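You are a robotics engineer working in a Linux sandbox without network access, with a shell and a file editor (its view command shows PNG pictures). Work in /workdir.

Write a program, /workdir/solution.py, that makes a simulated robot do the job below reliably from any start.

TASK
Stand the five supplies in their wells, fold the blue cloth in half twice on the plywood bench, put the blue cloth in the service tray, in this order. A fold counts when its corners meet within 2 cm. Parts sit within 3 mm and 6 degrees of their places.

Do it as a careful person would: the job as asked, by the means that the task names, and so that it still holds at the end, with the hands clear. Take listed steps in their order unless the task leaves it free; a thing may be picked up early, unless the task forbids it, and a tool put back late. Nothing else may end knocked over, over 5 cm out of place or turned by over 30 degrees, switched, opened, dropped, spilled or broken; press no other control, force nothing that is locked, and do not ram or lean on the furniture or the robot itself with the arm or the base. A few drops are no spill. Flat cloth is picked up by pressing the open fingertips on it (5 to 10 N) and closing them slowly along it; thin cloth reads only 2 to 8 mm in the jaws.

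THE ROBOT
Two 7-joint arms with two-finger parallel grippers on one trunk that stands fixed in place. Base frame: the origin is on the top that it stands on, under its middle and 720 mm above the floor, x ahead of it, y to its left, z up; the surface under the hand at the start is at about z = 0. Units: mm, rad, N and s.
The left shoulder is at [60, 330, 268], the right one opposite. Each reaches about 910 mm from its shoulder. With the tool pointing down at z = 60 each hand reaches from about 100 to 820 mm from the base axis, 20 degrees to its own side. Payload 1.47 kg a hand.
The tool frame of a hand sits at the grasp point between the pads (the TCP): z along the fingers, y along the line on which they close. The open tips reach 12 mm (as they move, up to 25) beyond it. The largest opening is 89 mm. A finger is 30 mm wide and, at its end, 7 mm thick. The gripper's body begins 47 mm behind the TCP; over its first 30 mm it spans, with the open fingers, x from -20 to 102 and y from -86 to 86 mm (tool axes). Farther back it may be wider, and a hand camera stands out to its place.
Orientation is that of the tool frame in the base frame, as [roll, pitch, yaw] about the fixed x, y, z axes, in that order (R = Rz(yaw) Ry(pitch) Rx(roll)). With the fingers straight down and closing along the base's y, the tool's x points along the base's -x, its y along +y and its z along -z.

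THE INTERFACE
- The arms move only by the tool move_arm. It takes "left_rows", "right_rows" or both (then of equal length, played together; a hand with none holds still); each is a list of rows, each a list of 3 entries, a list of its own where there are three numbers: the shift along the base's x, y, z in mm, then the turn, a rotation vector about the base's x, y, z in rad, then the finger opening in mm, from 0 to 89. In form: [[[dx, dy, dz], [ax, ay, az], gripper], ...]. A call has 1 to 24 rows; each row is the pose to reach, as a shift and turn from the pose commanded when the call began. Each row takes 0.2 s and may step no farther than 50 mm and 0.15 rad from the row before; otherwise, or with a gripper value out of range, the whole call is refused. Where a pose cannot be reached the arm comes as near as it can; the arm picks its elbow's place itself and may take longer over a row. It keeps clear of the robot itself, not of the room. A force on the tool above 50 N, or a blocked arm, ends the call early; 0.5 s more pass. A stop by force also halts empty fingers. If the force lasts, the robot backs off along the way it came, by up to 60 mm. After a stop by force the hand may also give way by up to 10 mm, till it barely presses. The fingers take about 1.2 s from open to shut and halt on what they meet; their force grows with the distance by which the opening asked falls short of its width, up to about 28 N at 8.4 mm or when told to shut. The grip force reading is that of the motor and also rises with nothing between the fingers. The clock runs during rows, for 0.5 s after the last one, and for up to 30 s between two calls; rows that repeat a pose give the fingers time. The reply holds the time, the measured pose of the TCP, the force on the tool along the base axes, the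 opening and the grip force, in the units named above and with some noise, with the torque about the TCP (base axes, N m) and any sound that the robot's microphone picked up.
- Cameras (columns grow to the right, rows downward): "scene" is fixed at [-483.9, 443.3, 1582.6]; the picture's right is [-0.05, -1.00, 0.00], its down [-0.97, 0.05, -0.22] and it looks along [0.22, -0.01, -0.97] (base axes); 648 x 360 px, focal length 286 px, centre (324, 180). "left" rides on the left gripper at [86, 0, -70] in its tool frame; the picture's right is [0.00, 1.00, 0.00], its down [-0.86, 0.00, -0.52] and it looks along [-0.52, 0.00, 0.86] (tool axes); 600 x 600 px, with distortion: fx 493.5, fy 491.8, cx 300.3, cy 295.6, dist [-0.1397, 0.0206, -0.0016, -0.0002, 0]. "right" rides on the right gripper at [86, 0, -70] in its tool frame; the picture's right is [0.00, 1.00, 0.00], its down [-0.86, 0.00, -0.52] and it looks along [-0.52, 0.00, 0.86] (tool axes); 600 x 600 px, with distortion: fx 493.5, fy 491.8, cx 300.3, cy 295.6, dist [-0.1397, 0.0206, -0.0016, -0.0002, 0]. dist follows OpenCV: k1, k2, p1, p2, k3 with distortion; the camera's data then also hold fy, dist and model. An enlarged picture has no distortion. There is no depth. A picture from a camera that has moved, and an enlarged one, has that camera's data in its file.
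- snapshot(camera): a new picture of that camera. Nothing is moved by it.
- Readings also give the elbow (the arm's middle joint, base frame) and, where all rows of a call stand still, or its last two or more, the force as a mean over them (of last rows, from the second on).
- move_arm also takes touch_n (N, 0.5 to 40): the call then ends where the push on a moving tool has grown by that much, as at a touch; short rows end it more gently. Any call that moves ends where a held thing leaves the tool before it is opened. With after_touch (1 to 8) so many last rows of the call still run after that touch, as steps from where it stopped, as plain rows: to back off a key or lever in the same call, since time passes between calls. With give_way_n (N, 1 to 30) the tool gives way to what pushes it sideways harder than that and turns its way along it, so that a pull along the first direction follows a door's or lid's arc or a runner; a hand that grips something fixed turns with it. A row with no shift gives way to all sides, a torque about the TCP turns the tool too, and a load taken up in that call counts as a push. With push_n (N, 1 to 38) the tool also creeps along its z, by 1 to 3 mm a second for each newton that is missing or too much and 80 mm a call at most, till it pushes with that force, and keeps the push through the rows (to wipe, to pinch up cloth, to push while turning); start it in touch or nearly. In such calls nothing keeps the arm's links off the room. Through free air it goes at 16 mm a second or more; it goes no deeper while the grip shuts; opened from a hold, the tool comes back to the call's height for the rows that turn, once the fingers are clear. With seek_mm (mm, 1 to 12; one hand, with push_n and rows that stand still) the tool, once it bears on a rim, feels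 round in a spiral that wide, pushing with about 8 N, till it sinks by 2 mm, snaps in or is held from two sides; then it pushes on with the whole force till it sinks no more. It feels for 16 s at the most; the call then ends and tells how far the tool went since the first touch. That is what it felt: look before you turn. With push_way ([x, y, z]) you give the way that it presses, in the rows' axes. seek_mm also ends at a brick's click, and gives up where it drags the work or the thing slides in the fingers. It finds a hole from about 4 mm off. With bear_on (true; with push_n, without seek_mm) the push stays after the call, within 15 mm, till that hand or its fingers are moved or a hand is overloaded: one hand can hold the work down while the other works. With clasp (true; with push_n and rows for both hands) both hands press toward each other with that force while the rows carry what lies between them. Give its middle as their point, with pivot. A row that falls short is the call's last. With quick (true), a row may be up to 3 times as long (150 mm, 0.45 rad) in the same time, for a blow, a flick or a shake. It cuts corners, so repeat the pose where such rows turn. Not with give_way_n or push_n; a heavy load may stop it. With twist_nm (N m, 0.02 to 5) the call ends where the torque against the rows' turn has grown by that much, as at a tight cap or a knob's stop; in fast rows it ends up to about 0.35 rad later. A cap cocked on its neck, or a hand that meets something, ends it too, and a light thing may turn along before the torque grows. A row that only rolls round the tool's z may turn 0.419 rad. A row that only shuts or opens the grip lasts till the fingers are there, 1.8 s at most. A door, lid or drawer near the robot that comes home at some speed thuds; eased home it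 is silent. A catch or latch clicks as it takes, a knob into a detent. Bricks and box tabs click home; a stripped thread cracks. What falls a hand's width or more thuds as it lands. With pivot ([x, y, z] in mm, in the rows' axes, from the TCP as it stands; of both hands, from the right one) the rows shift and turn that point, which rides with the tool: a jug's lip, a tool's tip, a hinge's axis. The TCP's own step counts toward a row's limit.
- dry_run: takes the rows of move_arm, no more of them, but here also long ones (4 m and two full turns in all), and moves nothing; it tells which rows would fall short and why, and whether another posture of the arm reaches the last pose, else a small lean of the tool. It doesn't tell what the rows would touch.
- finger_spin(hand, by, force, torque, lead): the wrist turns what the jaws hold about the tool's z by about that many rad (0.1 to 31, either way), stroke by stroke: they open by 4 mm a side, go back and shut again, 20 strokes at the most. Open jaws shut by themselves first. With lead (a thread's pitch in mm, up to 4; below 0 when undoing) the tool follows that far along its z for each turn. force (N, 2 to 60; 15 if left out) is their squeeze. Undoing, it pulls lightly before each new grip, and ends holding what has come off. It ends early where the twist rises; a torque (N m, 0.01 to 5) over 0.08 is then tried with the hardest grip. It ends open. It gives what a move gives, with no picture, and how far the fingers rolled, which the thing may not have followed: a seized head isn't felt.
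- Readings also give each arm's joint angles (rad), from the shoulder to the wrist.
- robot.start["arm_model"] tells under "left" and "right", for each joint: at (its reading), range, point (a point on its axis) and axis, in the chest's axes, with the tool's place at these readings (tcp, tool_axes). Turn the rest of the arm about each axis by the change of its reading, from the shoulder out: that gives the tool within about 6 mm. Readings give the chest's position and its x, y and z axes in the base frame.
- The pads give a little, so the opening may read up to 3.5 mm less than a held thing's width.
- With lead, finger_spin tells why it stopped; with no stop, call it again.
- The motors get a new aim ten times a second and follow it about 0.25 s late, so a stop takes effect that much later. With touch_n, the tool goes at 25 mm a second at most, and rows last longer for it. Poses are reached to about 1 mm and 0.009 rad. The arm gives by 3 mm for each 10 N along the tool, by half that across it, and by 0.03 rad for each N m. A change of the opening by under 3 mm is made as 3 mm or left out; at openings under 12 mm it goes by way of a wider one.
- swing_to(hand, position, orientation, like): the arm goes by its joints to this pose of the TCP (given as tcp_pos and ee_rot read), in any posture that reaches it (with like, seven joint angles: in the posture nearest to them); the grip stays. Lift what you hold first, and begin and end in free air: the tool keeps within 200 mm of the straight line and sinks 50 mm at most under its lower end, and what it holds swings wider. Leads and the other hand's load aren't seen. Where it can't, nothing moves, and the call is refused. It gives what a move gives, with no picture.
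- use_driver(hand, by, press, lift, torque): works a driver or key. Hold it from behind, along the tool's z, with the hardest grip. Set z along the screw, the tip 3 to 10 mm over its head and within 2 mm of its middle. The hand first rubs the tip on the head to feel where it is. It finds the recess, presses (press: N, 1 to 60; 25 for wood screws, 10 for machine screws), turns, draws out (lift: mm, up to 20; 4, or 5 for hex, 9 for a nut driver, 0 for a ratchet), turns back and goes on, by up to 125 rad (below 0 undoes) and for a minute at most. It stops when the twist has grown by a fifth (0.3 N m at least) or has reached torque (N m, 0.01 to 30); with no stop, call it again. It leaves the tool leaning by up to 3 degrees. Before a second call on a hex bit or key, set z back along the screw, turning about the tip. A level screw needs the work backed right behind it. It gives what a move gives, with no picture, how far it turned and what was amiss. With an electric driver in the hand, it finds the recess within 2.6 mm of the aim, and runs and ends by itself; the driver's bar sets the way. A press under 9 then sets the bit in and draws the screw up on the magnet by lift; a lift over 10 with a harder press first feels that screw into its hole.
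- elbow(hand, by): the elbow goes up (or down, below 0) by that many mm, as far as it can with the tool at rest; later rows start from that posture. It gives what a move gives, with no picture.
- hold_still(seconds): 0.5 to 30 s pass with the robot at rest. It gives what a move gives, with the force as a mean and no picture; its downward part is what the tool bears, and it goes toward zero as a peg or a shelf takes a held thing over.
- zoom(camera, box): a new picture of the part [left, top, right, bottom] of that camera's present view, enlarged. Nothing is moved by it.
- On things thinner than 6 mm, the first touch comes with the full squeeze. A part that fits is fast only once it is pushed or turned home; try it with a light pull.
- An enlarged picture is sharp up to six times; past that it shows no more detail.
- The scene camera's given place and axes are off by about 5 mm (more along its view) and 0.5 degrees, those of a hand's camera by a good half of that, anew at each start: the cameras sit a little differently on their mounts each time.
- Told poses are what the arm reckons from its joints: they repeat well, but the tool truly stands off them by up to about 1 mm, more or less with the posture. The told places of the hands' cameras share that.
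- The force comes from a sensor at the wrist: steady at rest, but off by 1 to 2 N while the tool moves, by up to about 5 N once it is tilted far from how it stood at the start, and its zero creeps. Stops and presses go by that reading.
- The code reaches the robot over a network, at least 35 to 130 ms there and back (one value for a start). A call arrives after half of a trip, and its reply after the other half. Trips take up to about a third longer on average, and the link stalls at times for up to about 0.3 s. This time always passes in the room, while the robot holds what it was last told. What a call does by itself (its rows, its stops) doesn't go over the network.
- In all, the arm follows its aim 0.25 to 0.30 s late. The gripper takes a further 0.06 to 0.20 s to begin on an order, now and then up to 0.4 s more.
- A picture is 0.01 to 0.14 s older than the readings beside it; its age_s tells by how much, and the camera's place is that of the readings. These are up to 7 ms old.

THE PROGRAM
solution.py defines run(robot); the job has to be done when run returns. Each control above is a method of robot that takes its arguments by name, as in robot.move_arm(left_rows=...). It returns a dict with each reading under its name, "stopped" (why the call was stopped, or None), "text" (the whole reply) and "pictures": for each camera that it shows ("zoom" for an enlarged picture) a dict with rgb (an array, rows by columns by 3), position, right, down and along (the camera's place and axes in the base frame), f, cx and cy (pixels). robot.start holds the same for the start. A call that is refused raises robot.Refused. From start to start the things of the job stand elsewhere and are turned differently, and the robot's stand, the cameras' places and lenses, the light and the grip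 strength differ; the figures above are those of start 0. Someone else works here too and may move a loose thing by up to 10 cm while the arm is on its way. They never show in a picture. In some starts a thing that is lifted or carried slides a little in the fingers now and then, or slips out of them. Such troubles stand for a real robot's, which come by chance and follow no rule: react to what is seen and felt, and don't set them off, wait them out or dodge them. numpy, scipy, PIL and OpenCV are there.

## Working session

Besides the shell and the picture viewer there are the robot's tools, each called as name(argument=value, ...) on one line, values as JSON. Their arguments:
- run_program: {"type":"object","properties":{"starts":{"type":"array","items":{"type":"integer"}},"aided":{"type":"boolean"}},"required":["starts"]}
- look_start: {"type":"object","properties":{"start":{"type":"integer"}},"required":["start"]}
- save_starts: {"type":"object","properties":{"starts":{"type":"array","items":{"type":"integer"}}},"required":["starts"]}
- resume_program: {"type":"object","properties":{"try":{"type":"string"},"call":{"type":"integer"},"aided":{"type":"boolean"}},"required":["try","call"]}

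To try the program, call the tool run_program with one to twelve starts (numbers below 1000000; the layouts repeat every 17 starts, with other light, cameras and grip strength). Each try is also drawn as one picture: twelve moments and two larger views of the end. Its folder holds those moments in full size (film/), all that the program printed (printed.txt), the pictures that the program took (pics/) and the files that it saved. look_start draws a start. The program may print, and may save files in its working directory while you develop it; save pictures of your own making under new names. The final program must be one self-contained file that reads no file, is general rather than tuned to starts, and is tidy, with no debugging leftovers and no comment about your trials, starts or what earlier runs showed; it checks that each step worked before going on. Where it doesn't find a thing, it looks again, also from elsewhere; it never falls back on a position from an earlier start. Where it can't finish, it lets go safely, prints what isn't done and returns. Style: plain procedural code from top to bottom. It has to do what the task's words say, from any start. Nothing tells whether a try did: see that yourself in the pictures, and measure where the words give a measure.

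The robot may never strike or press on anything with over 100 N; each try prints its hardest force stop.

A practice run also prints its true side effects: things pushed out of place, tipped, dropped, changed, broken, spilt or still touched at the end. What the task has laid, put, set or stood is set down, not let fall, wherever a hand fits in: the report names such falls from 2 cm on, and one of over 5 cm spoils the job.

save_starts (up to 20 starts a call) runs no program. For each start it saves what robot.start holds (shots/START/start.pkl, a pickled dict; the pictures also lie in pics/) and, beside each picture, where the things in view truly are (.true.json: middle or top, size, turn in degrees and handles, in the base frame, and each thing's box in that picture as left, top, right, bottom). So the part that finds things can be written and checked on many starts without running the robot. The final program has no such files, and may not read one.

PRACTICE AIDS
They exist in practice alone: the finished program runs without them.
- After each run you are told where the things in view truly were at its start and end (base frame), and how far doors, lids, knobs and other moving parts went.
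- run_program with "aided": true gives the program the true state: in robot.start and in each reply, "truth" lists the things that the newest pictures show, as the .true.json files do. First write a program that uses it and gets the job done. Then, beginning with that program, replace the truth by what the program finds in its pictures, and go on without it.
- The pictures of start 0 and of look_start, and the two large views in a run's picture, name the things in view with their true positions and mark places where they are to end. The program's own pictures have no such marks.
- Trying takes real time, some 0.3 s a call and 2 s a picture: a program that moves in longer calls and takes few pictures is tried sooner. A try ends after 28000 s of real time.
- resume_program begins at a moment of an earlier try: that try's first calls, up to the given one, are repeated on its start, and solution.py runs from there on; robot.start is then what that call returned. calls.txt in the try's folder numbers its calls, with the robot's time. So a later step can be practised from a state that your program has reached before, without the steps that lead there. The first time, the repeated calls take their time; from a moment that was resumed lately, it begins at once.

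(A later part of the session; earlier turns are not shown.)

```bash
cd /workdir; ls; wc -l src/*.py; cat build.sh dev/go.sh; cat src/0_debug.py src/1_motion.py
```

```text
__pycache__
build.sh
dev
pics
runs
shots
solution.py
src
start0
summ.py
   55 src/0_debug.py
  276 src/1_motion.py
  124 src/2_tray.py
  173 src/3_see_supplies.py
  297 src/4_supplies.py
  143 src/5_see_cloth.py
  241 src/6_cloth.py
  285 src/7_fold.py
   15 src/9_main.py
 1609 total
#!/bin/bash
cd /workdir; cat src/0_debug.py src/[1-8]_*.py ${@:-src/9_main.py} > solution.py; python3 -c "import solution"; rm -f log.txt
#!/bin/bash
# go.sh 'python statements changing P'
cd /workdir; (cat /tmp/p0.py; echo "$1") > /tmp/p.py; ./build.sh /tmp/p.py dev/begin.py ${2:-dev/exp_f1.py}
import pickle
import numpy as np
LOG = open('log.txt', 'a', buffering=1)
np.set_printoptions(precision=1, suppress=True, linewidth=200)
def note(*a): print(*a, file=LOG)
def log(r, hs, tag=''):
    for h in hs:
        p = pose(h)
        note(f"{r['time']:6.1f} {tag} {h[0]} {p[:3]} l{np.degrees(p[3:5]).round(1)} y{np.degrees(p[5]):.0f} F{S['frame'].T@r[h+'_wrist_force']} w{r[h+'_gripper_width']} T{(S['frame'].T@r[h+'_ft_torque']*1000).round()} q{np.round(r[h+'_joint angles'],1).tolist()}")
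    std = ('time:', 'left_', 'right_', 'chest', 'left joints', 'right joints', 'stops so far')
    for l in r['text'].split('\n'):
        if not l.startswith(std): note('    >>', l)
def truth(name):
    for t in S.get('truth') or []:
        if t['name'] == name and 'centre' in t: return t
def true_corners(tag=''):
    t = truth('blue cloth')
    if not t: return None
    C = np.array(t['own_corners']) @ S['frame']
    d = [round(size(C[i] - C[j])) for i, j in ((0, 1), (1, 2), (2, 3), (3, 0), (0, 2), (1, 3))]
    note('   CLOTH', tag, round(S['reply']['time']), C.round().astype(int).tolist(), d, t['lies_open'], t['top_z']); return C
def keep(tag, **what):
    S['n'] = S.get('n', 0) + 1
    file = f"K{S['n']:02d}_{tag}"
    pickle.dump(dict(what, truth=S.get('truth'), frame=S['frame'], tray=S.get('tray')), open(file + '.pkl', 'wb'))
    return file
def keep_cloth(tag, picture, top, low, outline, marks=()):
    C = true_corners(tag)
    name = keep(tag, picture=picture)
    im = np.ascontiguousarray(top[..., ::-1].astype(np.uint8))
    at = lambda p: tuple(int(x) for x in np.asarray(p)[:2] - low)
    if outline is not None: cv2.drawContours(im, [(outline - low).astype(np.int32)[:, None]], -1, (255, 255, 255), 1)
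    for p in marks: cv2.circle(im, at(p), 7, (0, 255, 255), 1)
    for p in C if C is not None else []: cv2.circle(im, at(p), 4, (0, 0, 255), -1)
    cv2.imwrite(name + '.png', im[::-1])

def true_place(name):
    t = truth(name)
    return t and (np.array(t['centre']) @ S['frame'], t['tilt'])
def keep_marked(tag, picture, points):
    im = np.ascontiguousarray(picture['rgb'][..., ::-1])
    for q in np.nan_to_num(project(picture, points)).astype(int): cv2.circle(im, tuple(map(int, q)), 4, (0, 255, 255), 1)
    cv2.imwrite(keep(tag, picture=picture) + '.jpg', im)

def check_cans(rows):
    if 'edge' not in S: return
    body = [[x, y, z] for z, xs, ys in ((24, (-15, 15), (-20, 20)), (-20, (-15, 15), (-55, 55)), (-47, (-20, 40, 102), (-86, -43, 0, 43, 86)), (-77, (-40, 40, 105), (-86, -43, 0, 43, 86)), (-130, (-50, 0, 50), (-50, 0, 50)), (-200, (-50, 0, 50), (-50, 0, 50))) for x in xs for y in ys if not (x > 50 and abs(y) > 50)]
    for hand, ps in rows.items():
        best = (999,)
        for p in ps:
            pts = p[:3] + np.array(body) @ axes(p).T
            for name, s in SUPPLIES.items():
                gap = np.maximum(np.linalg.norm(pts[:, :2] - well_of(name), axis=1) - s[0] / 2, pts[:, 2] - s[1] - 4).min()
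                if gap < best[0]: best = (round(gap), name, p[:3].round().tolist())
        if best[0] < 45: note('   note CAN', hand, best)
from itertools import product

import cv2
import numpy as np
from scipy.optimize import least_squares
from scipy.spatial.transform import Rotation as Rot

HANDS = ('left', 'right')
DEG = np.pi / 180
DOWN = np.diag([-1., 1., -1.])
SHOULDER_Z = 268
MAST_RADIUS = 55
CAMERA_AT = np.array([86., 0., -70.])
CAMERA_TILT = 31.15 * DEG
U, V, UP = np.array([1., 0.]), np.array([0., 1.]), np.array([0., 0., 1.])

# What is known while the program runs: the robot, its last reply, the bench frame and so on.
S = {}


# ---------------------------------------------------------------- geometry
# All places are in the bench frame: u along the bench, v across it, z up.
# A pose is [u, v, z, lean toward u, lean toward v, yaw, finger opening].

def size(v):
    return float(np.linalg.norm(v))


def unit(v):
    return np.asarray(v, float) / max(size(v), 1e-9)


def heading(v):
    return np.arctan2(v[1], v[0])


def way(angle):
    return np.array([np.cos(angle), np.sin(angle)])


def across(v):
    return np.array([-v[1], v[0]])


def turning(a, b):
    """The shortest rotation from one direction to another."""
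    normal = np.cross(a, b)
    return Rot.from_rotvec(unit(normal) * np.arctan2(size(normal), np.dot(a, b))).as_matrix()


def shoulder(hand):
    return (S['frame'].T @ [60, 330 if hand == 'left' else -330, 0])[:2]


def axes(p):
    return Rot.from_rotvec([p[4], -p[3], 0]).as_matrix() @ Rot.from_euler('z', p[5]).as_matrix() @ DOWN


def lean_and_yaw(R):
    lean = unit(R[:2, 2]) * np.arccos(np.clip(-R[2, 2], -1, 1))
    turn = Rot.from_rotvec([lean[1], -lean[0], 0]).as_matrix().T @ R @ DOWN
    return lean, np.arctan2(turn[1, 0], turn[0, 0])


def make_pose(hand, at, yaw, lean=(0, 0), grip=None):
    """A pose whose yaw is unwound into the range of the wrist."""
    outward = heading(np.asarray(at)[:2] - shoulder(hand))
    return np.array([*at, *lean, outward + (yaw - outward) % (2 * np.pi), S['grip'][hand] if grip is None else grip])


def pose_with(hand, at, R, grip=None):
    lean, yaw = lean_and_yaw(R)
    return make_pose(hand, at, yaw, lean, grip)


def pose(hand):
    """The present pose of a hand."""
    reply, frame = S['reply'], S['frame']
    at = frame.T @ reply[hand + '_tcp_pos']
    lean, yaw = lean_and_yaw(frame.T @ Rot.from_euler('xyz', reply[hand + '_ee_rot']).as_matrix())
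    q = reply[hand + '_joint angles']
    wound = heading(at[:2] - shoulder(hand)) + np.pi + (q[6] + q[4] * np.cos(q[5])) * (1 if hand == 'left' else -1)
    return np.array([*at, *lean, wound + (yaw - wound + np.pi) % (2 * np.pi) - np.pi, S['grip'][hand]])


def backed_off(p, distance):
    return np.array([*(p[:3] - axes(p)[:, 2] * distance), *p[3:]])


def shifted(p, by=(0, 0), up=0, grip=None):
    return np.array([p[0] + by[0], p[1] + by[1], p[2] + up, *p[3:6], p[6] if grip is None else grip])


def raised(p, z):
    return shifted(p, up=max(0, z - p[2]))


def tip_length(opening):
    return np.interp(opening, [40, 50, 60, 70, 80, 89], [24.5, 22.6, 21, 18.5, 15.5, 12])


def tip_height(p):
    """The height of the lowest corner of the fingertips."""
    R = axes(p)
    return p[2] + R[2, 2] * tip_length(p[6]) - 15 * abs(R[2, 0]) - (p[6] / 2 + 5) * abs(R[2, 1])


def stretch_of(hand, p):
    """The distance from shoulder to wrist that a pose needs."""
    z = axes(p)[:, 2]
    d = p[:3] - 247 * z - [*shoulder(hand), SHOULDER_Z]
    return size(d - 76 * unit(d - z * (d @ z)))


def in_reach(hand, p):
    return stretch_of(hand, p) < 623 - 14 * size(p[3:5])


def leaning(hand, at, point, yaw, toward=None, least=0, grip=None):
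    """The pose that puts a point of the tool at a place, leaning no more than its reach needs."""
    toward = unit(np.asarray(at)[:2] - shoulder(hand) if toward is None else toward)
    for angle in np.arange(least, 88, 2) * DEG:
        p = make_pose(hand, at, yaw, toward * angle, grip)
        p[:3] -= axes(p) @ point
        p[2] += max(0, 2 - tip_height(p))
        if in_reach(hand, p):
            break
    return p


def camera_pose(hand, at, target, yaw, grip=89):
    """The pose that has the hand's camera at a place, looking at a target."""
    along = unit(np.subtract(target, at))
    down = np.array([*way(yaw), 0])
    down = unit(down - along * (down @ along))
    c, s = np.cos(CAMERA_TILT), np.sin(CAMERA_TILT)
    R = np.array([np.cross(down, along), down, along]).T @ [[0, 1, 0], [-c, 0, -s], [-s, 0, c]]
    return pose_with(hand, at - R @ CAMERA_AT, R, grip)


# ---------------------------------------------------------------- motion

def opening(hand):
    return S['reply'][hand + '_gripper_width']


def rows_to(hand, poses):
    now, frame = pose(hand), S['frame']
    return [[(frame @ (p[:3] - now[:3])).tolist(),
             (frame @ Rot.from_matrix(axes(p) @ axes(now).T).as_rotvec()).tolist(),
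             float(np.clip(p[6], 0, 89))] for p in poses]


def move(paths, step=45., turn=0.135, **options):
    """Moves the hands together through their lists of poses; False if a call ended early."""
    stops = {hand: [pose(hand), *path] for hand, path in paths.items()}
    rows = {hand: [] for hand in paths}
    for i in range(min(map(len, paths.values()))):
        legs = {hand: stops[hand][i + 1] - stops[hand][i] for hand in paths}
        n = int(np.ceil(max(max(1, size(d[:3]) / step, (size(d[3:5]) + abs(d[5])) / turn) for d in legs.values())))
        for hand, d in legs.items():
            rows[hand] += [stops[hand][i] + d * k / n for k in range(1, n + 1)]
    check_cans(rows)  #DBG
    while any(rows.values()):
        batch = {hand: rows_to(hand, rows[hand][:24]) for hand in paths}
        n = min([len(r) for r in batch.values()] + [i for r in batch.values() for i, x in enumerate(r) if size(x[1]) > 2.4])
        reply = S['reply'] = S['robot'].move_arm(**{hand + '_rows': r[:n] for hand, r in batch.items()}, **options)
        for hand in paths:
            S['grip'][hand] = rows[hand][n - 1][6]
            del rows[hand][:n]
        log(reply, paths)  #DBG
        if reply['stopped'] or 'short by' in reply['text']:
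            return False
    return True


def move_fast(paths):
    return move(paths, step=120, turn=0.38, quick=True)


def rehearse(hand, poses):
    """What the robot says of a way through poses, without moving."""
    text = S['robot'].dry_run(**{hand + '_rows': rows_to(hand, poses)})['text']
    note('   dry', poses[-1][:3], np.round(poses[-1][3:6] / DEG), text[:230].replace('\n', ' '))  #DBG
    return text


def reachable(hand, poses):
    return 'short by' not in rehearse(hand, poses)


def elbow_up_joints(hand, p):
    """Rough joint angles of the plain posture, elbow up, for a pose."""
    side = 1 if hand == 'right' else -1
    wrist = p[:3] - 247 * axes(p)[:, 2] - [*shoulder(hand), SHOULDER_Z]
    outward, out = heading(wrist), size(wrist[:2]) - 60
    far = np.clip(np.hypot(out, wrist[2]), 120, 640)
    rise = np.arctan2(wrist[2], out) + np.arccos(np.clip((298**2 + far**2 - 351**2) / (2 * 298 * far), -1, 1))
    q2 = np.pi / 2 - rise - 0.18
    q4 = np.pi + 0.39 - np.arccos(np.clip((298**2 + 351**2 - far**2) / (2 * 298 * 351), -1, 1))
    q6 = max(0.3, q4 - q2 - p[3:5] @ way(outward))
    q1 = outward + heading(S['frame'][:2, 0])
    return [float(q) for q in (side * q1, q2, 0, q4, 0, q6, side * (np.pi - p[5] + outward))]


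def swing(hand, p):
    """Takes a hand through free air by its joints; False where there is no such way."""
    frame = S['frame']
    try:
        S['reply'] = S['robot'].swing_to(hand=hand, position=(frame @ p[:3]).tolist(), like=elbow_up_joints(hand, p),
                                         orientation=Rot.from_matrix(frame @ axes(p)).as_euler('xyz').tolist())
        log(S['reply'], [hand], 'swing')  #DBG
    except S['robot'].Refused as e:
        note('swing refused', p, e)  #DBG
        return False
    return not S['reply']['stopped']


def travel(hand, p):
    """Takes an empty hand through free air to a pose."""
    if swing(hand, p):
        return abs(p[6] - S['grip'][hand]) < 3 or move({hand: [p]})
    return move({hand: [p]})


# ---------------------------------------------------------------- cameras

def corrected(picture, error):
    """The picture with its camera shifted and turned a little, in its own axes."""
    R = np.array([picture['right'], picture['down'], picture['along']]).T
    right, down, along = (R @ Rot.from_rotvec(error[3:]).as_matrix()).T
    return dict(picture, position=picture['position'] + R @ error[:3], right=right, down=down, along=along)


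def in_frame(picture, frame):
    return dict(picture, **{key: frame.T @ picture[key] for key in ('position', 'right', 'down', 'along')})


def take_picture(hand):
    reply = S['robot'].snapshot(camera=hand)
    S['truth'] = reply.get('truth')  #DBG
    return corrected(in_frame(reply['pictures'][hand], S['frame']), S['camera error'].get(hand, np.zeros(6)))


def project(picture, points):
    """The pixels at which points appear; NaN for those far outside the view."""
    d = np.asarray(points, float) - picture['position']
    depth = d @ picture['along']
    depth = np.where(depth > 1, depth, np.nan)
    x, y = d @ picture['right'] / depth, d @ picture['down'] / depth
    k1, k2, p1, p2, k3 = picture.get('dist', np.zeros(5))
    r2 = x * x + y * y
    scale = np.where(r2 < 1.3, 1 + r2 * (k1 + r2 * (k2 + r2 * k3)), np.nan)
    return np.stack([picture['cx'] + picture['f'] * (x * scale + 2 * p1 * x * y + p2 * (r2 + 2 * x * x)),
                     picture['cy'] + picture.get('fy', picture['f']) * (y * scale + p1 * (r2 + 2 * y * y) + 2 * p2 * x * y)], -1)


def sample(image, pixels):
    """An image's values at a two-dimensional array of pixels; zero outside it."""
    pixels = np.nan_to_num(pixels, nan=-9).astype(np.float32)
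    return cv2.remap(image, pixels[..., 0], pixels[..., 1], cv2.INTER_LINEAR)


def colours_at(picture, points):
    return sample(picture['rgb'].astype(np.float32), project(picture, points))


def disc(diameter):
    return cv2.getStructuringElement(cv2.MORPH_ELLIPSE, (diameter, diameter))


def top_view(picture, low, high, z):
    """The picture as a map of the plane at height z, one pixel a millimetre; rows run along v."""
    u, v = np.meshgrid(np.arange(low[0], high[0]), np.arange(low[1], high[1]))
    return colours_at(picture, np.dstack([u, v, np.full(u.shape, z)]))
```

```bash
cd /workdir; cat src/6_cloth.py
```

```text
# ---------------------------------------------------------------- spreading the cloth

# What the jaws read at the least with a firm hold on the cloth, and with a hold on two layers.
FIRM, TWO_LAYERS = 1.75, 3.4


def pinch_pose(hand, at, ridge, width):
    """Open fingertips on the bench at a place, set to raise a ridge along a direction."""
    toward = unit(ridge) * np.sign(ridge @ (at - shoulder(hand)))
    p = leaning(hand, (*at, 0), [0, 0, tip_length(width)], heading(ridge), toward, 0, width)
    return shifted(p, toward * min(13, 60 * size(p[3:5])), -tip_height(p))


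def press(paths, push):
    """Goes through poses while pressing down; a hair's shift from row to row keeps each of them at its time."""
    move({hand: [shifted(p, U * 0.03 * k) for k, p in enumerate(path)] for hand, path in paths.items()}, push_n=push, push_way=[0, 0, -1])


def press_down(poses, push):
    """Sets the fingertips down and waits till they press."""
    move({hand: [shifted(p, up=45), shifted(p, up=7)] for hand, p in poses.items()}, step=30)
    press({hand: [pose(hand)] * 9 for hand in poses}, push)


def closing(width):
    return [*np.arange(width, 12, -3.5), *[0] * 6]


def note_hold(hand):
    S['hold'][hand] = np.array([-np.clip(axes(pose(hand))[2, 0] * 40, -12, 12), 0, 22])


def holds_cloth(hand):
    return S['grip'][hand] == 0 and opening(hand) > 1.1


def held_at(hand):
    p = pose(hand)
    return p[:3] + axes(p) @ S['hold'][hand]


def carrying(hand, at, z, yaw, least=0, toward=None):
    """The pose that has the pinched cloth at a place; the right wrist stays far enough out to keep its elbow off the wall."""
    inward = shoulder(hand) - at
    if hand == 'right' and size(inward) < 410:
        toward, least = inward, np.arcsin(min((410 - size(inward)) / 270, 0.7)) / DEG
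    return leaning(hand, (*at, z), S['hold'][hand], yaw, toward, least)


def move_pairs(pairs, step=38):
    return move({hand: [pair[hand] for pair in pairs] for hand in HANDS}, step=step) and all(map(holds_cloth, HANDS))


def let_go(hand, outward=np.zeros(2)):
    """Lowers what the hand has pinched, and opens while drawing off, so that neither finger drags the cloth."""
    p = shifted(pose(hand), up=min(0, 4 - tip_height(pose(hand))))
    steps = [(0, 0, 0), (14, 6, 0), (22, 10, 0), (32, 15, 0), (32, 15, 3), (32, 17, 15), (32, 19, 40), (32, 19, 110)]
    rows = [shifted(p, outward * by, up, width) for width, by, up in steps]
    if not move({hand: [shifted(p, up=max(0, 2 - tip_height(p))) for p in rows]}):
        move({hand: [shifted(pose(hand), grip=32), rows[-1]]})


def pinch(hand, p, push):
    """Presses the open fingertips on the cloth, closes them along it and lifts it a little."""
    travel(hand, shifted(p, up=110))
    press_down({hand: p}, push)
    press({hand: [shifted(pose(hand), grip=width) for width in closing(p[6])]}, push)
    note_hold(hand)
    move({hand: [shifted(pose(hand), up=14)] * 2})
    note('   note pinched', hand, p[6], opening(hand))  #DBG


def clears_tray(p):
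    """Whether the hand, with its camera and wrist, keeps off the tray and the supplies in its wells."""
    upper = [[x, y, z] for x, y, z in product((-40, 30, 102), (-45, 0, 45), (-47, -77))] + list(product((-45, 45), (-45, 0, 45), (-130, -190)))
    return clearance(p, {name: standing(name, well_of(name)) for name in SUPPLIES}, upper) > 6


def pinch_at(hand, at, along, width, push):
    """Pinches up a ridge at a place, as nearly along a direction as reach and room allow; False if the hold isn't firm."""
    outward = unit(at - shoulder(hand)) * np.sign((at - shoulder(hand)) @ along)
    poses = [pinch_pose(hand, at, unit(along + outward * share) * sign, width)
             for share in (0, 0.2, 0.5, 1, 3) for sign in ((1, -1) if hand == 'right' else (-1, 1))]
    poses = [p for p in poses if clears_tray(p)]
    note('   note clear poses', len(poses))  #DBG
    if not poses:
        return False
    pinch(hand, min(poses, key=lambda p: max(size(p[3:5]), 42 * DEG)), push)
    if opening(hand) < FIRM:
        let_go(hand)
    return holds_cloth(hand)


def take_tip(hand, tip, depth=30):
    place, inward, _ = tip
    return any(pinch_at(hand, place + inward * (depth + more), inward, 36, push) for more, push in ((0, 8), (8, 12), (14, 10)))


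def take_top_layer(tip):
    """Takes only the uppermost layer near a square tip, by narrow pinches of the right hand beside its edges."""
    place, inward, _ = tip
    for side, distance, width in ((-1, 62, 20), (1, 62, 20), (0, 30, 20), (-1, 100, 24), (1, 100, 18)):
        if holds_cloth('right'):
            let_go('right')
        along = way(heading(inward) - side * 45 * DEG)
        if pinch_at('right', place + along * distance + across(along) * side * 21, along, width, 12) and opening('right') < TWO_LAYERS:
            break
    return holds_cloth('right')


def raise_elbow():
    """Brings the right elbow back up where it has sunk toward the left arm."""
    p, elbow = pose('right'), S['frame'].T @ S['reply']['right_elbow']
    wrist = p[:2] - 247 * axes(p)[:2, 2]
    note('   note elbow', elbow, round((elbow[:2] - shoulder('right')) @ across(unit(wrist - shoulder('right')))))  #DBG
    if (elbow[:2] - shoulder('right')) @ across(unit(wrist - shoulder('right'))) > 70:
        S['reply'] = S['robot'].elbow(hand='right', by=200)
        log(S['reply'], ['right'], 'elbow'); note('   note elbow now', S['frame'].T @ S['reply']['right_elbow'])  #DBG


def put_aside():
    """Lays down in the middle of the free bench what the hands still hold, and opens them."""
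    holder = max(HANDS, key=holds_cloth)
    for hand in HANDS:
        if S['grip'][hand] == 0 and not (hand == holder and holds_cloth(hand)):
            p = shifted(pose(hand), grip=36)
            move({hand: [p, raised(p, 200)]})
            park(hand)
    if holds_cloth(holder):
        spot = np.array([S['tray'][0], S['edge']]) + ((210, -130) if holder == 'left' else (300, -180))
        yaw = pose(holder)[5]
        move({holder: [carrying(holder, held_at(holder)[:2], 380, yaw), carrying(holder, spot + U * 50, 380, np.pi), carrying(holder, spot, 20, np.pi)]})
        let_go(holder)


def park(hand):
    travel(hand, make_pose(hand, (150, 390, 330) if hand == 'left' else (720, -200, 330), np.pi, (12 * DEG, 0), 36))


def drag_out():
    """Hangs the held cloth over the front edge and drags it onto the bench; gives its trailing corner, or None."""
    start, along = np.array([max(S['tray'][0] + 155, 490), S['edge'] + 45]), way(-80 * DEG)
    here, yaw = held_at('right')[:2], pose('right')[5]
    move({'right': [carrying('right', here, 200, yaw), carrying('right', (here + start) / 2, 430, yaw)]})
    if opening('right') < FIRM:
        return None
    move({'right': [carrying('right', start, z, np.pi) for z in (480, 250, 70)] + [carrying('right', start + along * 380, 60, np.pi)]})
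    target = start + along * 110
    for drawn in range(428, 580, 48):
        move({'right': [carrying('right', start + along * drawn, 45, np.pi)]})
        outline = see_cloth('left', (*(target - U * 50), 300), target, 'trail')
        if outline is not None and outline[:, 1].max() < S['edge'] - 8:
            raise_elbow()
            return min(tips_of(outline), key=lambda tip: tip[0] @ along + 100 * tip[2], default=None)
    return None


def lay_out_wide(first):
    """Lifts the cloth with both hands and drags it down flat; the right hand lets go.

    Held across, it is laid forward as a triangle; held by one edge, it is drawn back over the bench's front edge.
    False if a hand loses it or can't go on."""
    tray_u, edge, start = S['tray'][0], S['edge'], held_at('left')[:2]
    line, yaws = held_at('right')[:2] - start, np.array([pose(hand)[5] for hand in HANDS])
    span = size(line) + (np.clip(400 - size(line), 0, 15) if first else -2)
    middle = np.array([tray_u + 165, edge - 130])

    def pair(left, z, angle, yaws=(np.pi, np.pi)):
        return {'left': carrying('left', left, z, yaws[0], 14), 'right': carrying('right', left + way(angle) * span, z, yaws[1])}
    if not move_pairs([pair(start + (middle - start) * s, z, heading(line) * (1 - s) - 25 * DEG * s, yaws + (np.pi - yaws) * s)
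                       for s, z in ((0, 100), (0.33, 230), (0.66, 330), (1, 380))], 45):
        return False
    note('   note span', round(size(line)), round(span), opening('left'), opening('right'))  #DBG
    raise_elbow()
    if first or span > 335:
        end, ahead, ends = np.array([max(tray_u + 190, 510), edge - 25]), way(68 * DEG), (158 * DEG, 158 * DEG)
        laid = move_pairs([pair(end - ahead * s, z, -22 * DEG, ends) for s, z in ((350, 310), (345, 275), (220, 205), (60, 45), (0, 8))])
    else:
        ahead, ends = -V, (215 * DEG, 145 * DEG)
        laid = (move_pairs([pair(np.array([tray_u + min(190, 485 - span), edge + 40]), z, 0) for z in (380, 200, 55)], 45)
                and move_pairs([pair(S['work'] + [205, -back], z, 0, ends) for back, z in ((140, 50), (320, 45), (305, 8))]))
    if laid:
        let_go('right', ahead)
    return laid


def next_tip(outline):
    """The tip that is most likely the next corner, anticlockwise, after the one in the left hand."""
    hold = held_at('left')[:2]
    tips = [tip for tip in tips_of(outline) if size(tip[0] - hold) > 200 and 330 < size(tip[0] - shoulder('right')) < 850]
    ring = [tip for tip in tips if 262 < size(tip[0] - hold) < 340]
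    next_ones = [tip for tip in ring if across(tip[0] - hold) @ (outline.mean(0) - hold) > 0]
    return min(next_ones or ring or tips, key=lambda tip: tip[2], default=None)


def view_of_bench(tag='bench'):
    """The cloth's outline from high over the free bench; where it isn't seen, from other places too."""
    for offset in ((365, 55), (300, -130), (500, 100)):
        outline = look_at_cloth(S['tray'] + offset, 590, tag)
        if outline is not None:
            return outline
    return None


def handy_tips(outline):
    return sorted(tips_of(outline), key=lambda tip: not 400 < size(tip[0] - shoulder('right')) < 760)


def tumble(outline):
    """Lifts the cloth by one layer at a square tip and lays it in a loose heap, so that no layers lie together any more."""
    if take_top_layer(min(handy_tips(outline)[:4], key=lambda tip: abs(tip[2] - 0.25) - tip[0] @ (U + V) / 4000)):
        put_aside()


def shake_out(outline):
    """Finds a corner of the cloth by dragging it, then the next one by laying it out, and spreads it by these two."""
    corner = drag_out() if any(take_tip('right', tip) for tip in handy_tips(outline)[:2]) else None
    if corner is not None and take_tip('left', corner):
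        for lay in range(3):
            if not lay_out_wide(lay == 0):
                break
            outline = view_of_bench('wide')
            tip = None if outline is None or lay == 2 or lies_spread(outline, 70) else next_tip(outline)
            if tip is None or not take_tip('right', tip, 38) or opening('right') > TWO_LAYERS and not take_top_layer(tip):
                return let_go('left')
    put_aside()


def smooth_corner(corner, inward, layers=1):
    """Strokes a corner outward with the shut fingers, and presses it flat."""
    yaw = heading(across(inward) * -np.sign(across(inward)[0]))

    def at(inside, z):
        p = leaning('right', (*(corner + inward * inside), 0), [0, 0, tip_length(0)], yaw, grip=0)
        return shifted(p, up=z - tip_height(p))
    travel('right', at(65, 80))
    move({'right': [at(65, 4.3 + 0.7 * layers), at(12, 3.8 + 0.7 * layers)]}, step=10)
    press({'right': [pose('right')] * 7}, 8)
    move({'right': [shifted(pose('right'), up=60)]})
```

```bash
cd /workdir; cat src/7_fold.py; cat dev/exp_supplies.py dev/exp_cloth.py dev/begin.py dev/p0.py
```

```text
# ---------------------------------------------------------------- folding the cloth

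# The way of the held edge onto the far one: distance before it, height, degrees that the fingers point forward.
LANDING = ((90, 93, 22), (55, 58, 20), (20, 28, 15), (-10, 12, 5), (-10, 7, 0))
# The way of the closed corner into the tray, which leaves the square in line with it: place from its middle, height, degrees of heading.
WAY_IN = ((100, 53, 65, 95), (40, 48, 62, 95), (-40, 42, 48, 98), (-67, 22, 36, 105), (-65, -35, 20, 125), (-63, -62, 11, 133))


def holding(hand, at, z, angle, lean, roll):
    """The pose that has a held edge at a place, leaning along it and rolled about it; it leans further outward if its reach needs that."""
    outward = unit(at - shoulder(hand)) @ np.array([way(angle), across(way(angle))]).T
    for extra in np.arange(70) * DEG:
        turns = [-lean - outward[0] * extra, roll + outward[1] * extra, angle]
        R = Rot.from_euler('yxz', turns).as_matrix() @ axes([0, 0, 0, 0, 0, np.pi])
        p = pose_with(hand, [*at, z] - R @ S['hold'][hand], R)
        p[2] += max(0, 2 - tip_height(p))
        if in_reach(hand, p):
            break
    return p


def about_finger(p, side, width, roll=0.):
    """The pose with another opening, and rolled toward the other finger, that keeps the fingertip on one side where it is."""
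    sign = np.sign(axes(p)[:2, 1] @ side)
    tip = p[:3] + axes(p) @ [0, sign * max(p[6], 5) / 2, tip_length(p[6])]
    R = Rot.from_rotvec(axes(p)[:, 0] * -sign * roll).as_matrix() @ axes(p)
    lean, yaw = lean_and_yaw(R)
    at = tip - R @ [0, sign * max(width, 5) / 2, tip_length(width)]
    return np.array([*at, *lean, p[5] + (yaw - p[5] + np.pi) % (2 * np.pi) - np.pi, width])


def scoop_pose(hand, at, along, least, width):
    """Open fingers across an edge, leaning along it, with their lowest corners on the bench at a place."""
    for lean in np.arange(least, 46, 2) * DEG:
        p = make_pose(hand, (*at, 0), heading(-along), along * lean, width)
        p[:3] -= axes(p) @ [-np.clip(60 * lean, -13, 13), 0, tip_length(width)]
        p[2] -= tip_height(p)
        if in_reach(hand, p):
            break
    return p


def lies_bare(hand, at, inward):
    """Whether the hand's camera sees no cloth on the bench just inside a place on the former edge."""
    s, d = np.meshgrid(np.arange(-8, 9), np.arange(9, 21))
    points = at + s[..., None] * across(inward) + d[..., None] * inward
    picture = take_picture(hand)
    share = np.mean(blueness_of(colours_at(picture, np.dstack([points, np.ones(s.shape)]))) > 0.1)
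    note('   note bare', hand, round(share, 2), opening(hand)); true_corners('bare')  #DBG
    keep_marked('bare_' + hand, picture, np.dstack([points, np.ones(s.shape)])[[0, 0, -1, -1], [0, -1, -1, 0]])  #DBG
    return share < 0.4


def open_out(hands, inward, width=38):
    """Lets go of a held edge: the outer fingers move off it, then the hands rise."""
    move({hand: [about_finger(pose(hand), inward, min(w, width)) for w in (12, 20, 28, 38, 38)] for hand in hands})
    move({hand: [shifted(pose(hand), up=z) for z in (10, 45)] + [backed_off(shifted(pose(hand), up=45), 50)] for hand in hands})


def scoop(poses, inward, roll):
    """Presses the inner fingers on the cloth and sweeps its edge up to them with the outer ones, which a roll brings down to the bench."""
    for hand in reversed(poses):
        travel(hand, backed_off(shifted(poses[hand], up=60), 60))
    press_down({hand: about_finger(p, inward, p[6], roll * DEG) for hand, p in poses.items()}, 7)
    press({hand: [about_finger(pose(hand), inward, width) for width in closing(p[6])] for hand, p in poses.items()}, 7)
    for hand in poses:
        note_hold(hand)


def take_edge(a, b, grips, depth, roll):
    """Scoops up all layers of the edge from corner a to corner b; a grip is a distance from its middle and a least lean along it."""
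    along, middle = unit(b - a), (a + b) / 2
    inward, width = -across(along), depth + 5
    places = {hand: middle + along * offset for hand, (offset, _) in grips.items()}
    poses = {hand: scoop_pose(hand, places[hand] + inward * (depth - width / 2), along, least, width) for hand, (_, least) in grips.items()}
    scoop(poses, inward, roll)
    S['edge grips'] = {hand: ((held_at(hand)[:2] - middle) @ along + np.sign(grips[hand][0]), p[3:5] @ along) for hand, p in poses.items()}
    S['held depth'] = np.mean([(held_at(hand)[:2] - middle) @ inward for hand in poses])
    move({hand: [shifted(pose(hand), inward * by, up) for by, up in ((0, 14), (12, 34))] for hand in poses})
    if all([lies_bare(hand, places[hand], inward) and holds_cloth(hand) for hand in poses]):
        return True
    carry_edge([(middle + inward * (S['held depth'] - 2), 6, 0)], heading(along))
    open_out(HANDS, inward)
    return False


def carry_edge(stops, angle=0., step=40):
    """Takes the held edge through stops (place of the hold's middle, height, degrees that the fingers point outward); False if a hand has lost it."""
    along = way(angle)
    move({hand: [holding(hand, middle + along * offset, z, angle, lean, roll * DEG) for middle, z, roll in stops]
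          for hand, (offset, lean) in S['edge grips'].items()}, step=step)
    return all(map(holds_cloth, S['edge grips']))


def land_edge(a, b):
    """Lays the held edge forward on the one from corner a to corner b, and lets go."""
    ahead = across(unit(b - a))
    goal = (a + b) / 2 - ahead * S['held depth']
    carry_edge([(goal - ahead * back, z, roll) for back, z, roll in LANDING], heading(b - a), 14)
    take_picture('scene'); true_corners('placed')  #DBG
    open_out(HANDS, -ahead)


def fold_forward(middle, allowed):
    """Hangs the held cloth over the bench's front edge, drags it back onto the bench and lays the held edge on the far one.

    Where more than is allowed is missing of a far corner, the cloth is laid down unfolded."""
    origin = np.array([S['work'][0] + 155 + SIDE / 2, S['edge']])
    seen = [None]
    if (carry_edge([(middle - V * 96, 220, 0), (origin - V * 100, 340, 0)])
            and carry_edge([(origin + V * v, z, 0) for v, z in ((32, 340), (32, 55), (-200, 55), (-297, 135))])
            and carry_edge([(origin - V * 228, 135, 22)], step=30)):
        seen = [corner_ahead(hand, V) for hand in HANDS]
    if None not in seen:
        (a, gap_a), (b, gap_b) = seen
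        if max(gap_a, gap_b, 2 * abs(size(b - a) - 333)) < allowed:
            land_edge(a + [1, -5], b + [1, -8])
            return True
    carry_edge([(origin + [u, v], z, 0) for u, v, z in ((10, -297, 135), (25, -292, 60), (25, -280, 7))], step=25)
    open_out(HANDS, V)
    return False


def rectangle_at(centre, sides, tag):
    """Looks down at the folded cloth; gives its corners if it has about a width and a depth, else None."""
    outline = look_at_cloth(centre, 250 + max(sides) / 2, tag)
    if outline is None:
        return None
    corners = corners_of(outline)
    note('   note sides', tag, sides_of(corners).round(), [round(gap_at(outline, c)) for c in corners], round(area_of(outline)))  #DBG
    return corners if np.all(abs(sides_of(corners) - [*sides, *sides]) < 30) else None


def finish_fold(centre, sides, free, slack, tag):
    """Smooths the free corners of a fold; gives all its corners, or None where the outline shows that the layers don't meet."""
    park('left')
    corners = rectangle_at(centre, sides, 'raw' + tag)
    if corners is None:
        return None
    for k in free:
        smooth_corner(corners[k], unit(unit(corners[k - 1] - corners[k]) + unit(corners[k + 1] - corners[k])), 4 // len(free))
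    corners = rectangle_at(centre, sides, tag)
    if corners is None:
        return None
    misfit = max(*(sides_of(corners) - [*sides, *sides]), *[gap_at(S['outline'], corners[k]) for k in free])
    note('   note misfit', tag, round(misfit, 1))  #DBG
    if tag == 'square' and P.get('near'):  #DBG
        outline = S['outline']; see_cloth('right', (*(corners[0] - 18), 180), corners[0] - 18, 'near'); S['outline'] = outline  #DBG
    return corners if misfit < slack else None


def fold_first(folded, slack):
    """Spreads the cloth, which may lie folded, and folds it in half; gives the corners of the strip, or None."""
    shakes = smoothings = scoops = turns = hems = 0
    while shakes < 11 and scoops < 11:
        park('left')
        outline = view_of_bench()
        if outline is None:
            return None
        if 'edge' not in S:
            S['edge'] = front_edge()
            S['work'] = np.array([max(S['tray'][0], 345), min(S['edge'], 368)])
        whole = lies_spread(outline, 14)
        if not whole and (hems == 2 or not lies_spread(outline, 70)):
            (tumble if folded else shake_out)(outline)
            shakes, smoothings, hems, folded = shakes + 1, 0, 0, not folded
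            continue
        corners = corners_of(outline)
        b, a = corners[:2]
        bent = [corner for corner in (a, b) if gap_at(outline, corner) > 12]
        if whole and bent and smoothings < 1:
            for corner in bent:
                smooth_corner(corner, unit(unit(a + b - 2 * corner) - across(unit(b - a))))
            smoothings += 1
            continue
        depth, roll = ((28, 1.2), (34, 1.5), (40, 1.0))[(scoops - turns) % 3]
        scoops += 1
        apart = size(b - a) / 2 - (38 if whole else 54)
        if take_edge(a, b, {'left': (-apart, 8), 'right': (apart, 0)}, depth, roll):
            if fold_forward((a + b) / 2, (14 + 4 * turns) * whole):
                return finish_fold(np.array([S['work'][0] + 323, S['edge'] - 150]), (SIDE, SIDE / 2 - 3), (0, 1), slack + 2, 'strip')
            turns, smoothings, hems = turns + 1, 0, hems + (not whole)
    return None


def carry_corner(stops):
    """Takes the right hand's pinch through stops (place, height, degrees of its heading); False if it is lost."""
    move({'right': [holding('right', at, z, angle * DEG, 0, 0) for at, z, angle in stops]}, step=16)
    take_picture('scene'); true_corners('way')  #DBG
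    return holds_cloth('right')


def slide(middle, yaw, shift, turn):
    """Presses on the folded cloth with open fingers, and slides and turns it on the bench."""
    travel('right', make_pose('right', (*middle, 104), yaw, (0, 0), 89))
    press_down({'right': make_pose('right', (*middle, 17), yaw)}, 4)
    p, rows = pose('right'), int(np.clip(max(size(shift) / 8, abs(turn) / 0.06), 12, 24))
    press({'right': [p + np.array([shift[0] * s**(1 + abs(turn)**2 / 2.5), shift[1] * s, 0, 0, 0, turn * s, 0]) for s in np.arange(1, rows + 1) / rows]}, 4)
    move({'right': [shifted(pose('right'), up=60)]})


def pinch_ridge(poses):
    press_down(poses, 6)
    keep('down', picture=take_picture('right'))  #DBG
    press({hand: [shifted(pose(hand), grip=width) for width in closing(p[6])] for hand, p in poses.items()}, 6)
    note('   note pinched napkin', opening('left'), opening('right'))  #DBG


def fold_second(corners, slack):
    """Turns the strip end-on, lifts it by its middle line so that its halves hang together, and drags it over the front edge onto the bench.

    The right hand's fingertips stand on the very edge of the lower layer, or they would take the upper one alone."""
    along, goal = unit(corners[0] - corners[1]), np.array([S['tray'][0] + 250, S['edge'] - 200])
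    slide(corners.mean(0), heading(along) - 90 * DEG, goal - corners.mean(0), -90 * DEG - heading(along))
    corners = rectangle_at(goal + V * 20, (SIDE / 2, SIDE), 'turned')
    if corners is None:
        return None
    along = unit(corners[0] + corners[3] - corners[1] - corners[2])
    middle = corners.mean(0) + across(along) * 3
    rim = (S['outline'][abs((S['outline'] - middle) @ across(along)) < 22] - middle) @ along
    poses = {'left': scoop_pose('left', middle + along * (np.median(rim[rim < 0]) + 10), along, 24, 36),
             'right': scoop_pose('right', middle + along * np.median(rim[rim > 0]), along, -11, 36)}
    for hand in reversed(poses):
        travel(hand, backed_off(shifted(poses[hand], up=60), 60))
    pinch_ridge(poses)
    for further, lean, width in ((0, -14, 50), (-3, -20, 56)):
        if opening('right') < 3.1:
            press({'right': [shifted(pose('right'), grip=w) for w in np.arange(12, 46, 3.5)]}, 6)
            pinch_ridge({'right': scoop_pose('right', middle + along * (np.median(rim[rim > 0]) + further), along, lean, width)})
    for hand in HANDS:
        note_hold(hand)
    S['edge grips'] = {hand: ((held_at(hand)[:2] - middle) @ along + side, poses[hand][3:5] @ along) for hand, side in zip(HANDS, (-1, 1))}
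    hang = np.array([middle[0], S['edge'] + 35])
    if carry_edge([(middle, z, 0) for z in (16, 40, 200)], heading(along), 25) and carry_edge([(hang, 200, 0), (hang, 50, 0)], 0, 35):
        take_picture('scene'); true_corners('way')  #DBG
        carry_edge([(hang - V * back, z, 0) for back, z in ((120, 45), (225, 30), (235, 7))], 0, 20)
    open_out(HANDS, V)
    return finish_fold(hang - V * 155, (SIDE / 2, SIDE / 2), (0,), slack, 'square')


def draw_in(corners):
    """Turns the square so that its closed corner points at the tray, and draws it in by that corner; False if that fails."""
    line, start = way(5 * DEG), compartment() + [290, 68]
    corners = np.roll(corners, 2, 0)
    for depth, roll in ((34, 6), (40, 7), (30, 8)):
        turn = heading(line) - heading(corners[2] - corners[0])
        slide(corners.mean(0), 225 * DEG - turn / 2, start - corners.mean(0), turn)
        corners = rectangle_at(start - [10, 20], (SIDE / 2, SIDE / 2), 'ready')
        if corners is None:
            return False
        corners = np.roll(corners, -np.argmin(corners @ line), 0)
        inward = unit(corners[2] - corners[0])
        scoop({'right': scoop_pose('right', corners[0] + inward * (depth / 2 - 2), across(inward), 0, depth + 4)}, inward, roll)
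        at = held_at('right')[:2]
        note('   note corner', opening('right'))  #DBG
        if carry_corner([(at, 25, 95), (at - line * 10, 55, 95)]):
            carry_corner([(compartment() + [u, v], z, angle) for u, v, z, angle in WAY_IN])
            open_out(['right'], unit(U + V), 20)
            return True
        open_out(['right'], line)
    return False


def stow(corners):
    """Puts the folded square in the tray and slides it clear of the walls; False if it doesn't lie there folded."""
    if not draw_in(corners):
        return False
    for again in (True, True, False):
        outline = see_cloth('right', (*(compartment() + [50, 60]), 340), compartment(), 'tray')
        if outline is None:
            return False
        corners = corners_of(outline)
        note('   note in tray', (corners - compartment()).round().tolist(), sides_of(corners).round(), [round(gap_at(outline, c)) for c in corners])  #DBG
        square = np.all(abs(sides_of(corners) - SIDE / 2) < 26)
        if square and abs(outline - compartment()).max() < COMPARTMENT_HALF - 4 + 12 * (not again):
            return True
        if not square or not again:
            break
        turn = S['row'][2] - heading(corners[0] + corners[3] - corners[1] - corners[2])
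        slide(corners.mean(0), 225 * DEG - turn / 2, compartment() - corners.mean(0), turn)
    if pinch_at('right', outline.mean(0), U, 36, 10):
        put_aside()
    return False


def run(robot):
    S.update({'robot': robot, 'reply': robot.start, 'frame': np.eye(3), 'hold': {}, 'camera error': {}, 'grip': dict.fromkeys(HANDS, 89.)})
    overview = find_tray()
    travel('left', make_pose('left', (100, 330, 330), np.pi))
    calibrate('right', [(200, 260, 450, 250), (120, 100, 280, 350), (200, 200, 280, 180), (50, 110, 280, 110)])
    travel('right', make_pose('right', (720, -230, 330), np.pi))
    calibrate('left', [(0, 60, 250, 100), (0, 106, 240, 270), (0, 180, 200, 270)], [overview])
    print('left', stand_supplies(), round(S['reply']['time']), S['tries'].values())

def run(robot):
    begin(robot, P['cap'])
    try:
        true_calibration()
        corners = fold_first(False, 25)
        corners = None if corners is None else fold_second(corners, 25)
        print('stowed', corners is not None and stow(corners))
    except Late:
        print('late')


class Late(Exception): pass
def begin(robot, cap=1e9):
    S.update({'camera error': {}}, robot=robot, reply=robot.start, truth=robot.start.get('truth'), frame=Rot.from_euler('z', -45 * DEG).as_matrix(), hold={},
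             grip={h: (89. if robot.start[h + '_gripper_width'] > 85 else 0. if robot.start[h + '_gripper_width'] < 10 else robot.start[h + '_gripper_width']) for h in HANDS})
    take_picture('scene')
    top = [t for t in S['truth'] + (robot.start.get('truth') or []) if t['name'] == 'service tray' and 'top' in t]
    S['tray'] = (np.array(top[0]['top']) @ S['frame'])[:2] - [0, 34] if top else (np.array(truth('service tray')['centre']) @ S['frame'])[:2]
    S['row'] = np.array([S['tray'][0] + 2, S['tray'][1] - 122, 0])
    S['cap'] = cap
_take = take_picture
def take_picture(hand):
    if S['reply']['time'] > S.get('cap', 1e9): raise Late()
    return _take(hand)
def true_calibration(hand='right'):
    """camera error from the true boxes is not known: use the wells, as the real program does"""
    travel('left', make_pose('left', (100, 330, 330), np.pi))
    calibrate('right', [(200, 260, 450, 250), (120, 100, 280, 350), (200, 200, 280, 180), (50, 110, 280, 110)])
def side_view():
    if P.get('watch'):
        at = held_at('right')
        travel('left', camera_pose('left', np.array([at[0] - 330, at[1] + 60, 200]), [at[0], at[1], 150], 180 * DEG))
        keep('hang', picture=take_picture('left'))
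        park('left')
    return True
P = {'landing': ((90, 104, 15), (55, 69, 8), (20, 36, 0), (-8, 12, 0), (-8, 7, 0)), 'offset': 9, 'lay': ((200, 152), (160, 122), (70, 57), (10, 17), (0, 7)),
     'fourth': ((38, 4), (44, 4), (38, 5))}
P.update(second=((30,3),(30,4),(42,3)), side=0, way=[[(0.25,80,0)],[(0.5,138,0)],[(0.68,104,10)],[(0.8,69,10)],[(0.93,36,10)],[(1.0,14,10),(1.0,10,10)]])
P.update(step=30, hang=[[(-60,150,0)],[(-130,290,0),(-130,340,0)],[(60,340,0),(60,340,0),(60,340,0)],[(40,315,0),(-20,275,0)],[(-120,210,0)],[(-228,135,22)]], landing2=((90,104,15),(55,69,8),(20,36,0),(-2,14,0),(-2,9,0)))
P.update(width=40, inside=14, push=8, napkin=[[(0,10,60,0,0)],[(0,30,130,-10,0)],[(0,55,200,-25,0)],[(0,70,260,-40,0),(110,70,260,-40,0),(110,70,260,-40,0)],[(100,70,215,-40,0),(50,70,170,-40,0)],[(-60,70,60,-30,0),(-110,70,14,-10,0),(-125,70,7,0,0)]])
P.update(off=0, off2=0, again=36)
P.update(lift=[(0,0,16,90,0),(0,10,60,90,0),(0,30,130,90,-10),(0,55,200,90,-25),(0,70,260,90,-35)], drag=[(0,260,175,-35),(0,50,175,-35),(-120,45,160,-20),(-275,30,135,0),(-286,7,135,0)])
STEEP = dict(lift=[(0,0,16,90,0),(0,-5,50,90,-12),(-10,-20,110,90,-35),(-25,-45,180,90,-55),(-35,-60,260,90,-60)], drag=[(0,260,175,-60),(0,70,175,-50),(-120,50,165,-30),(-275,30,135,0),(-286,7,135,0)])
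```

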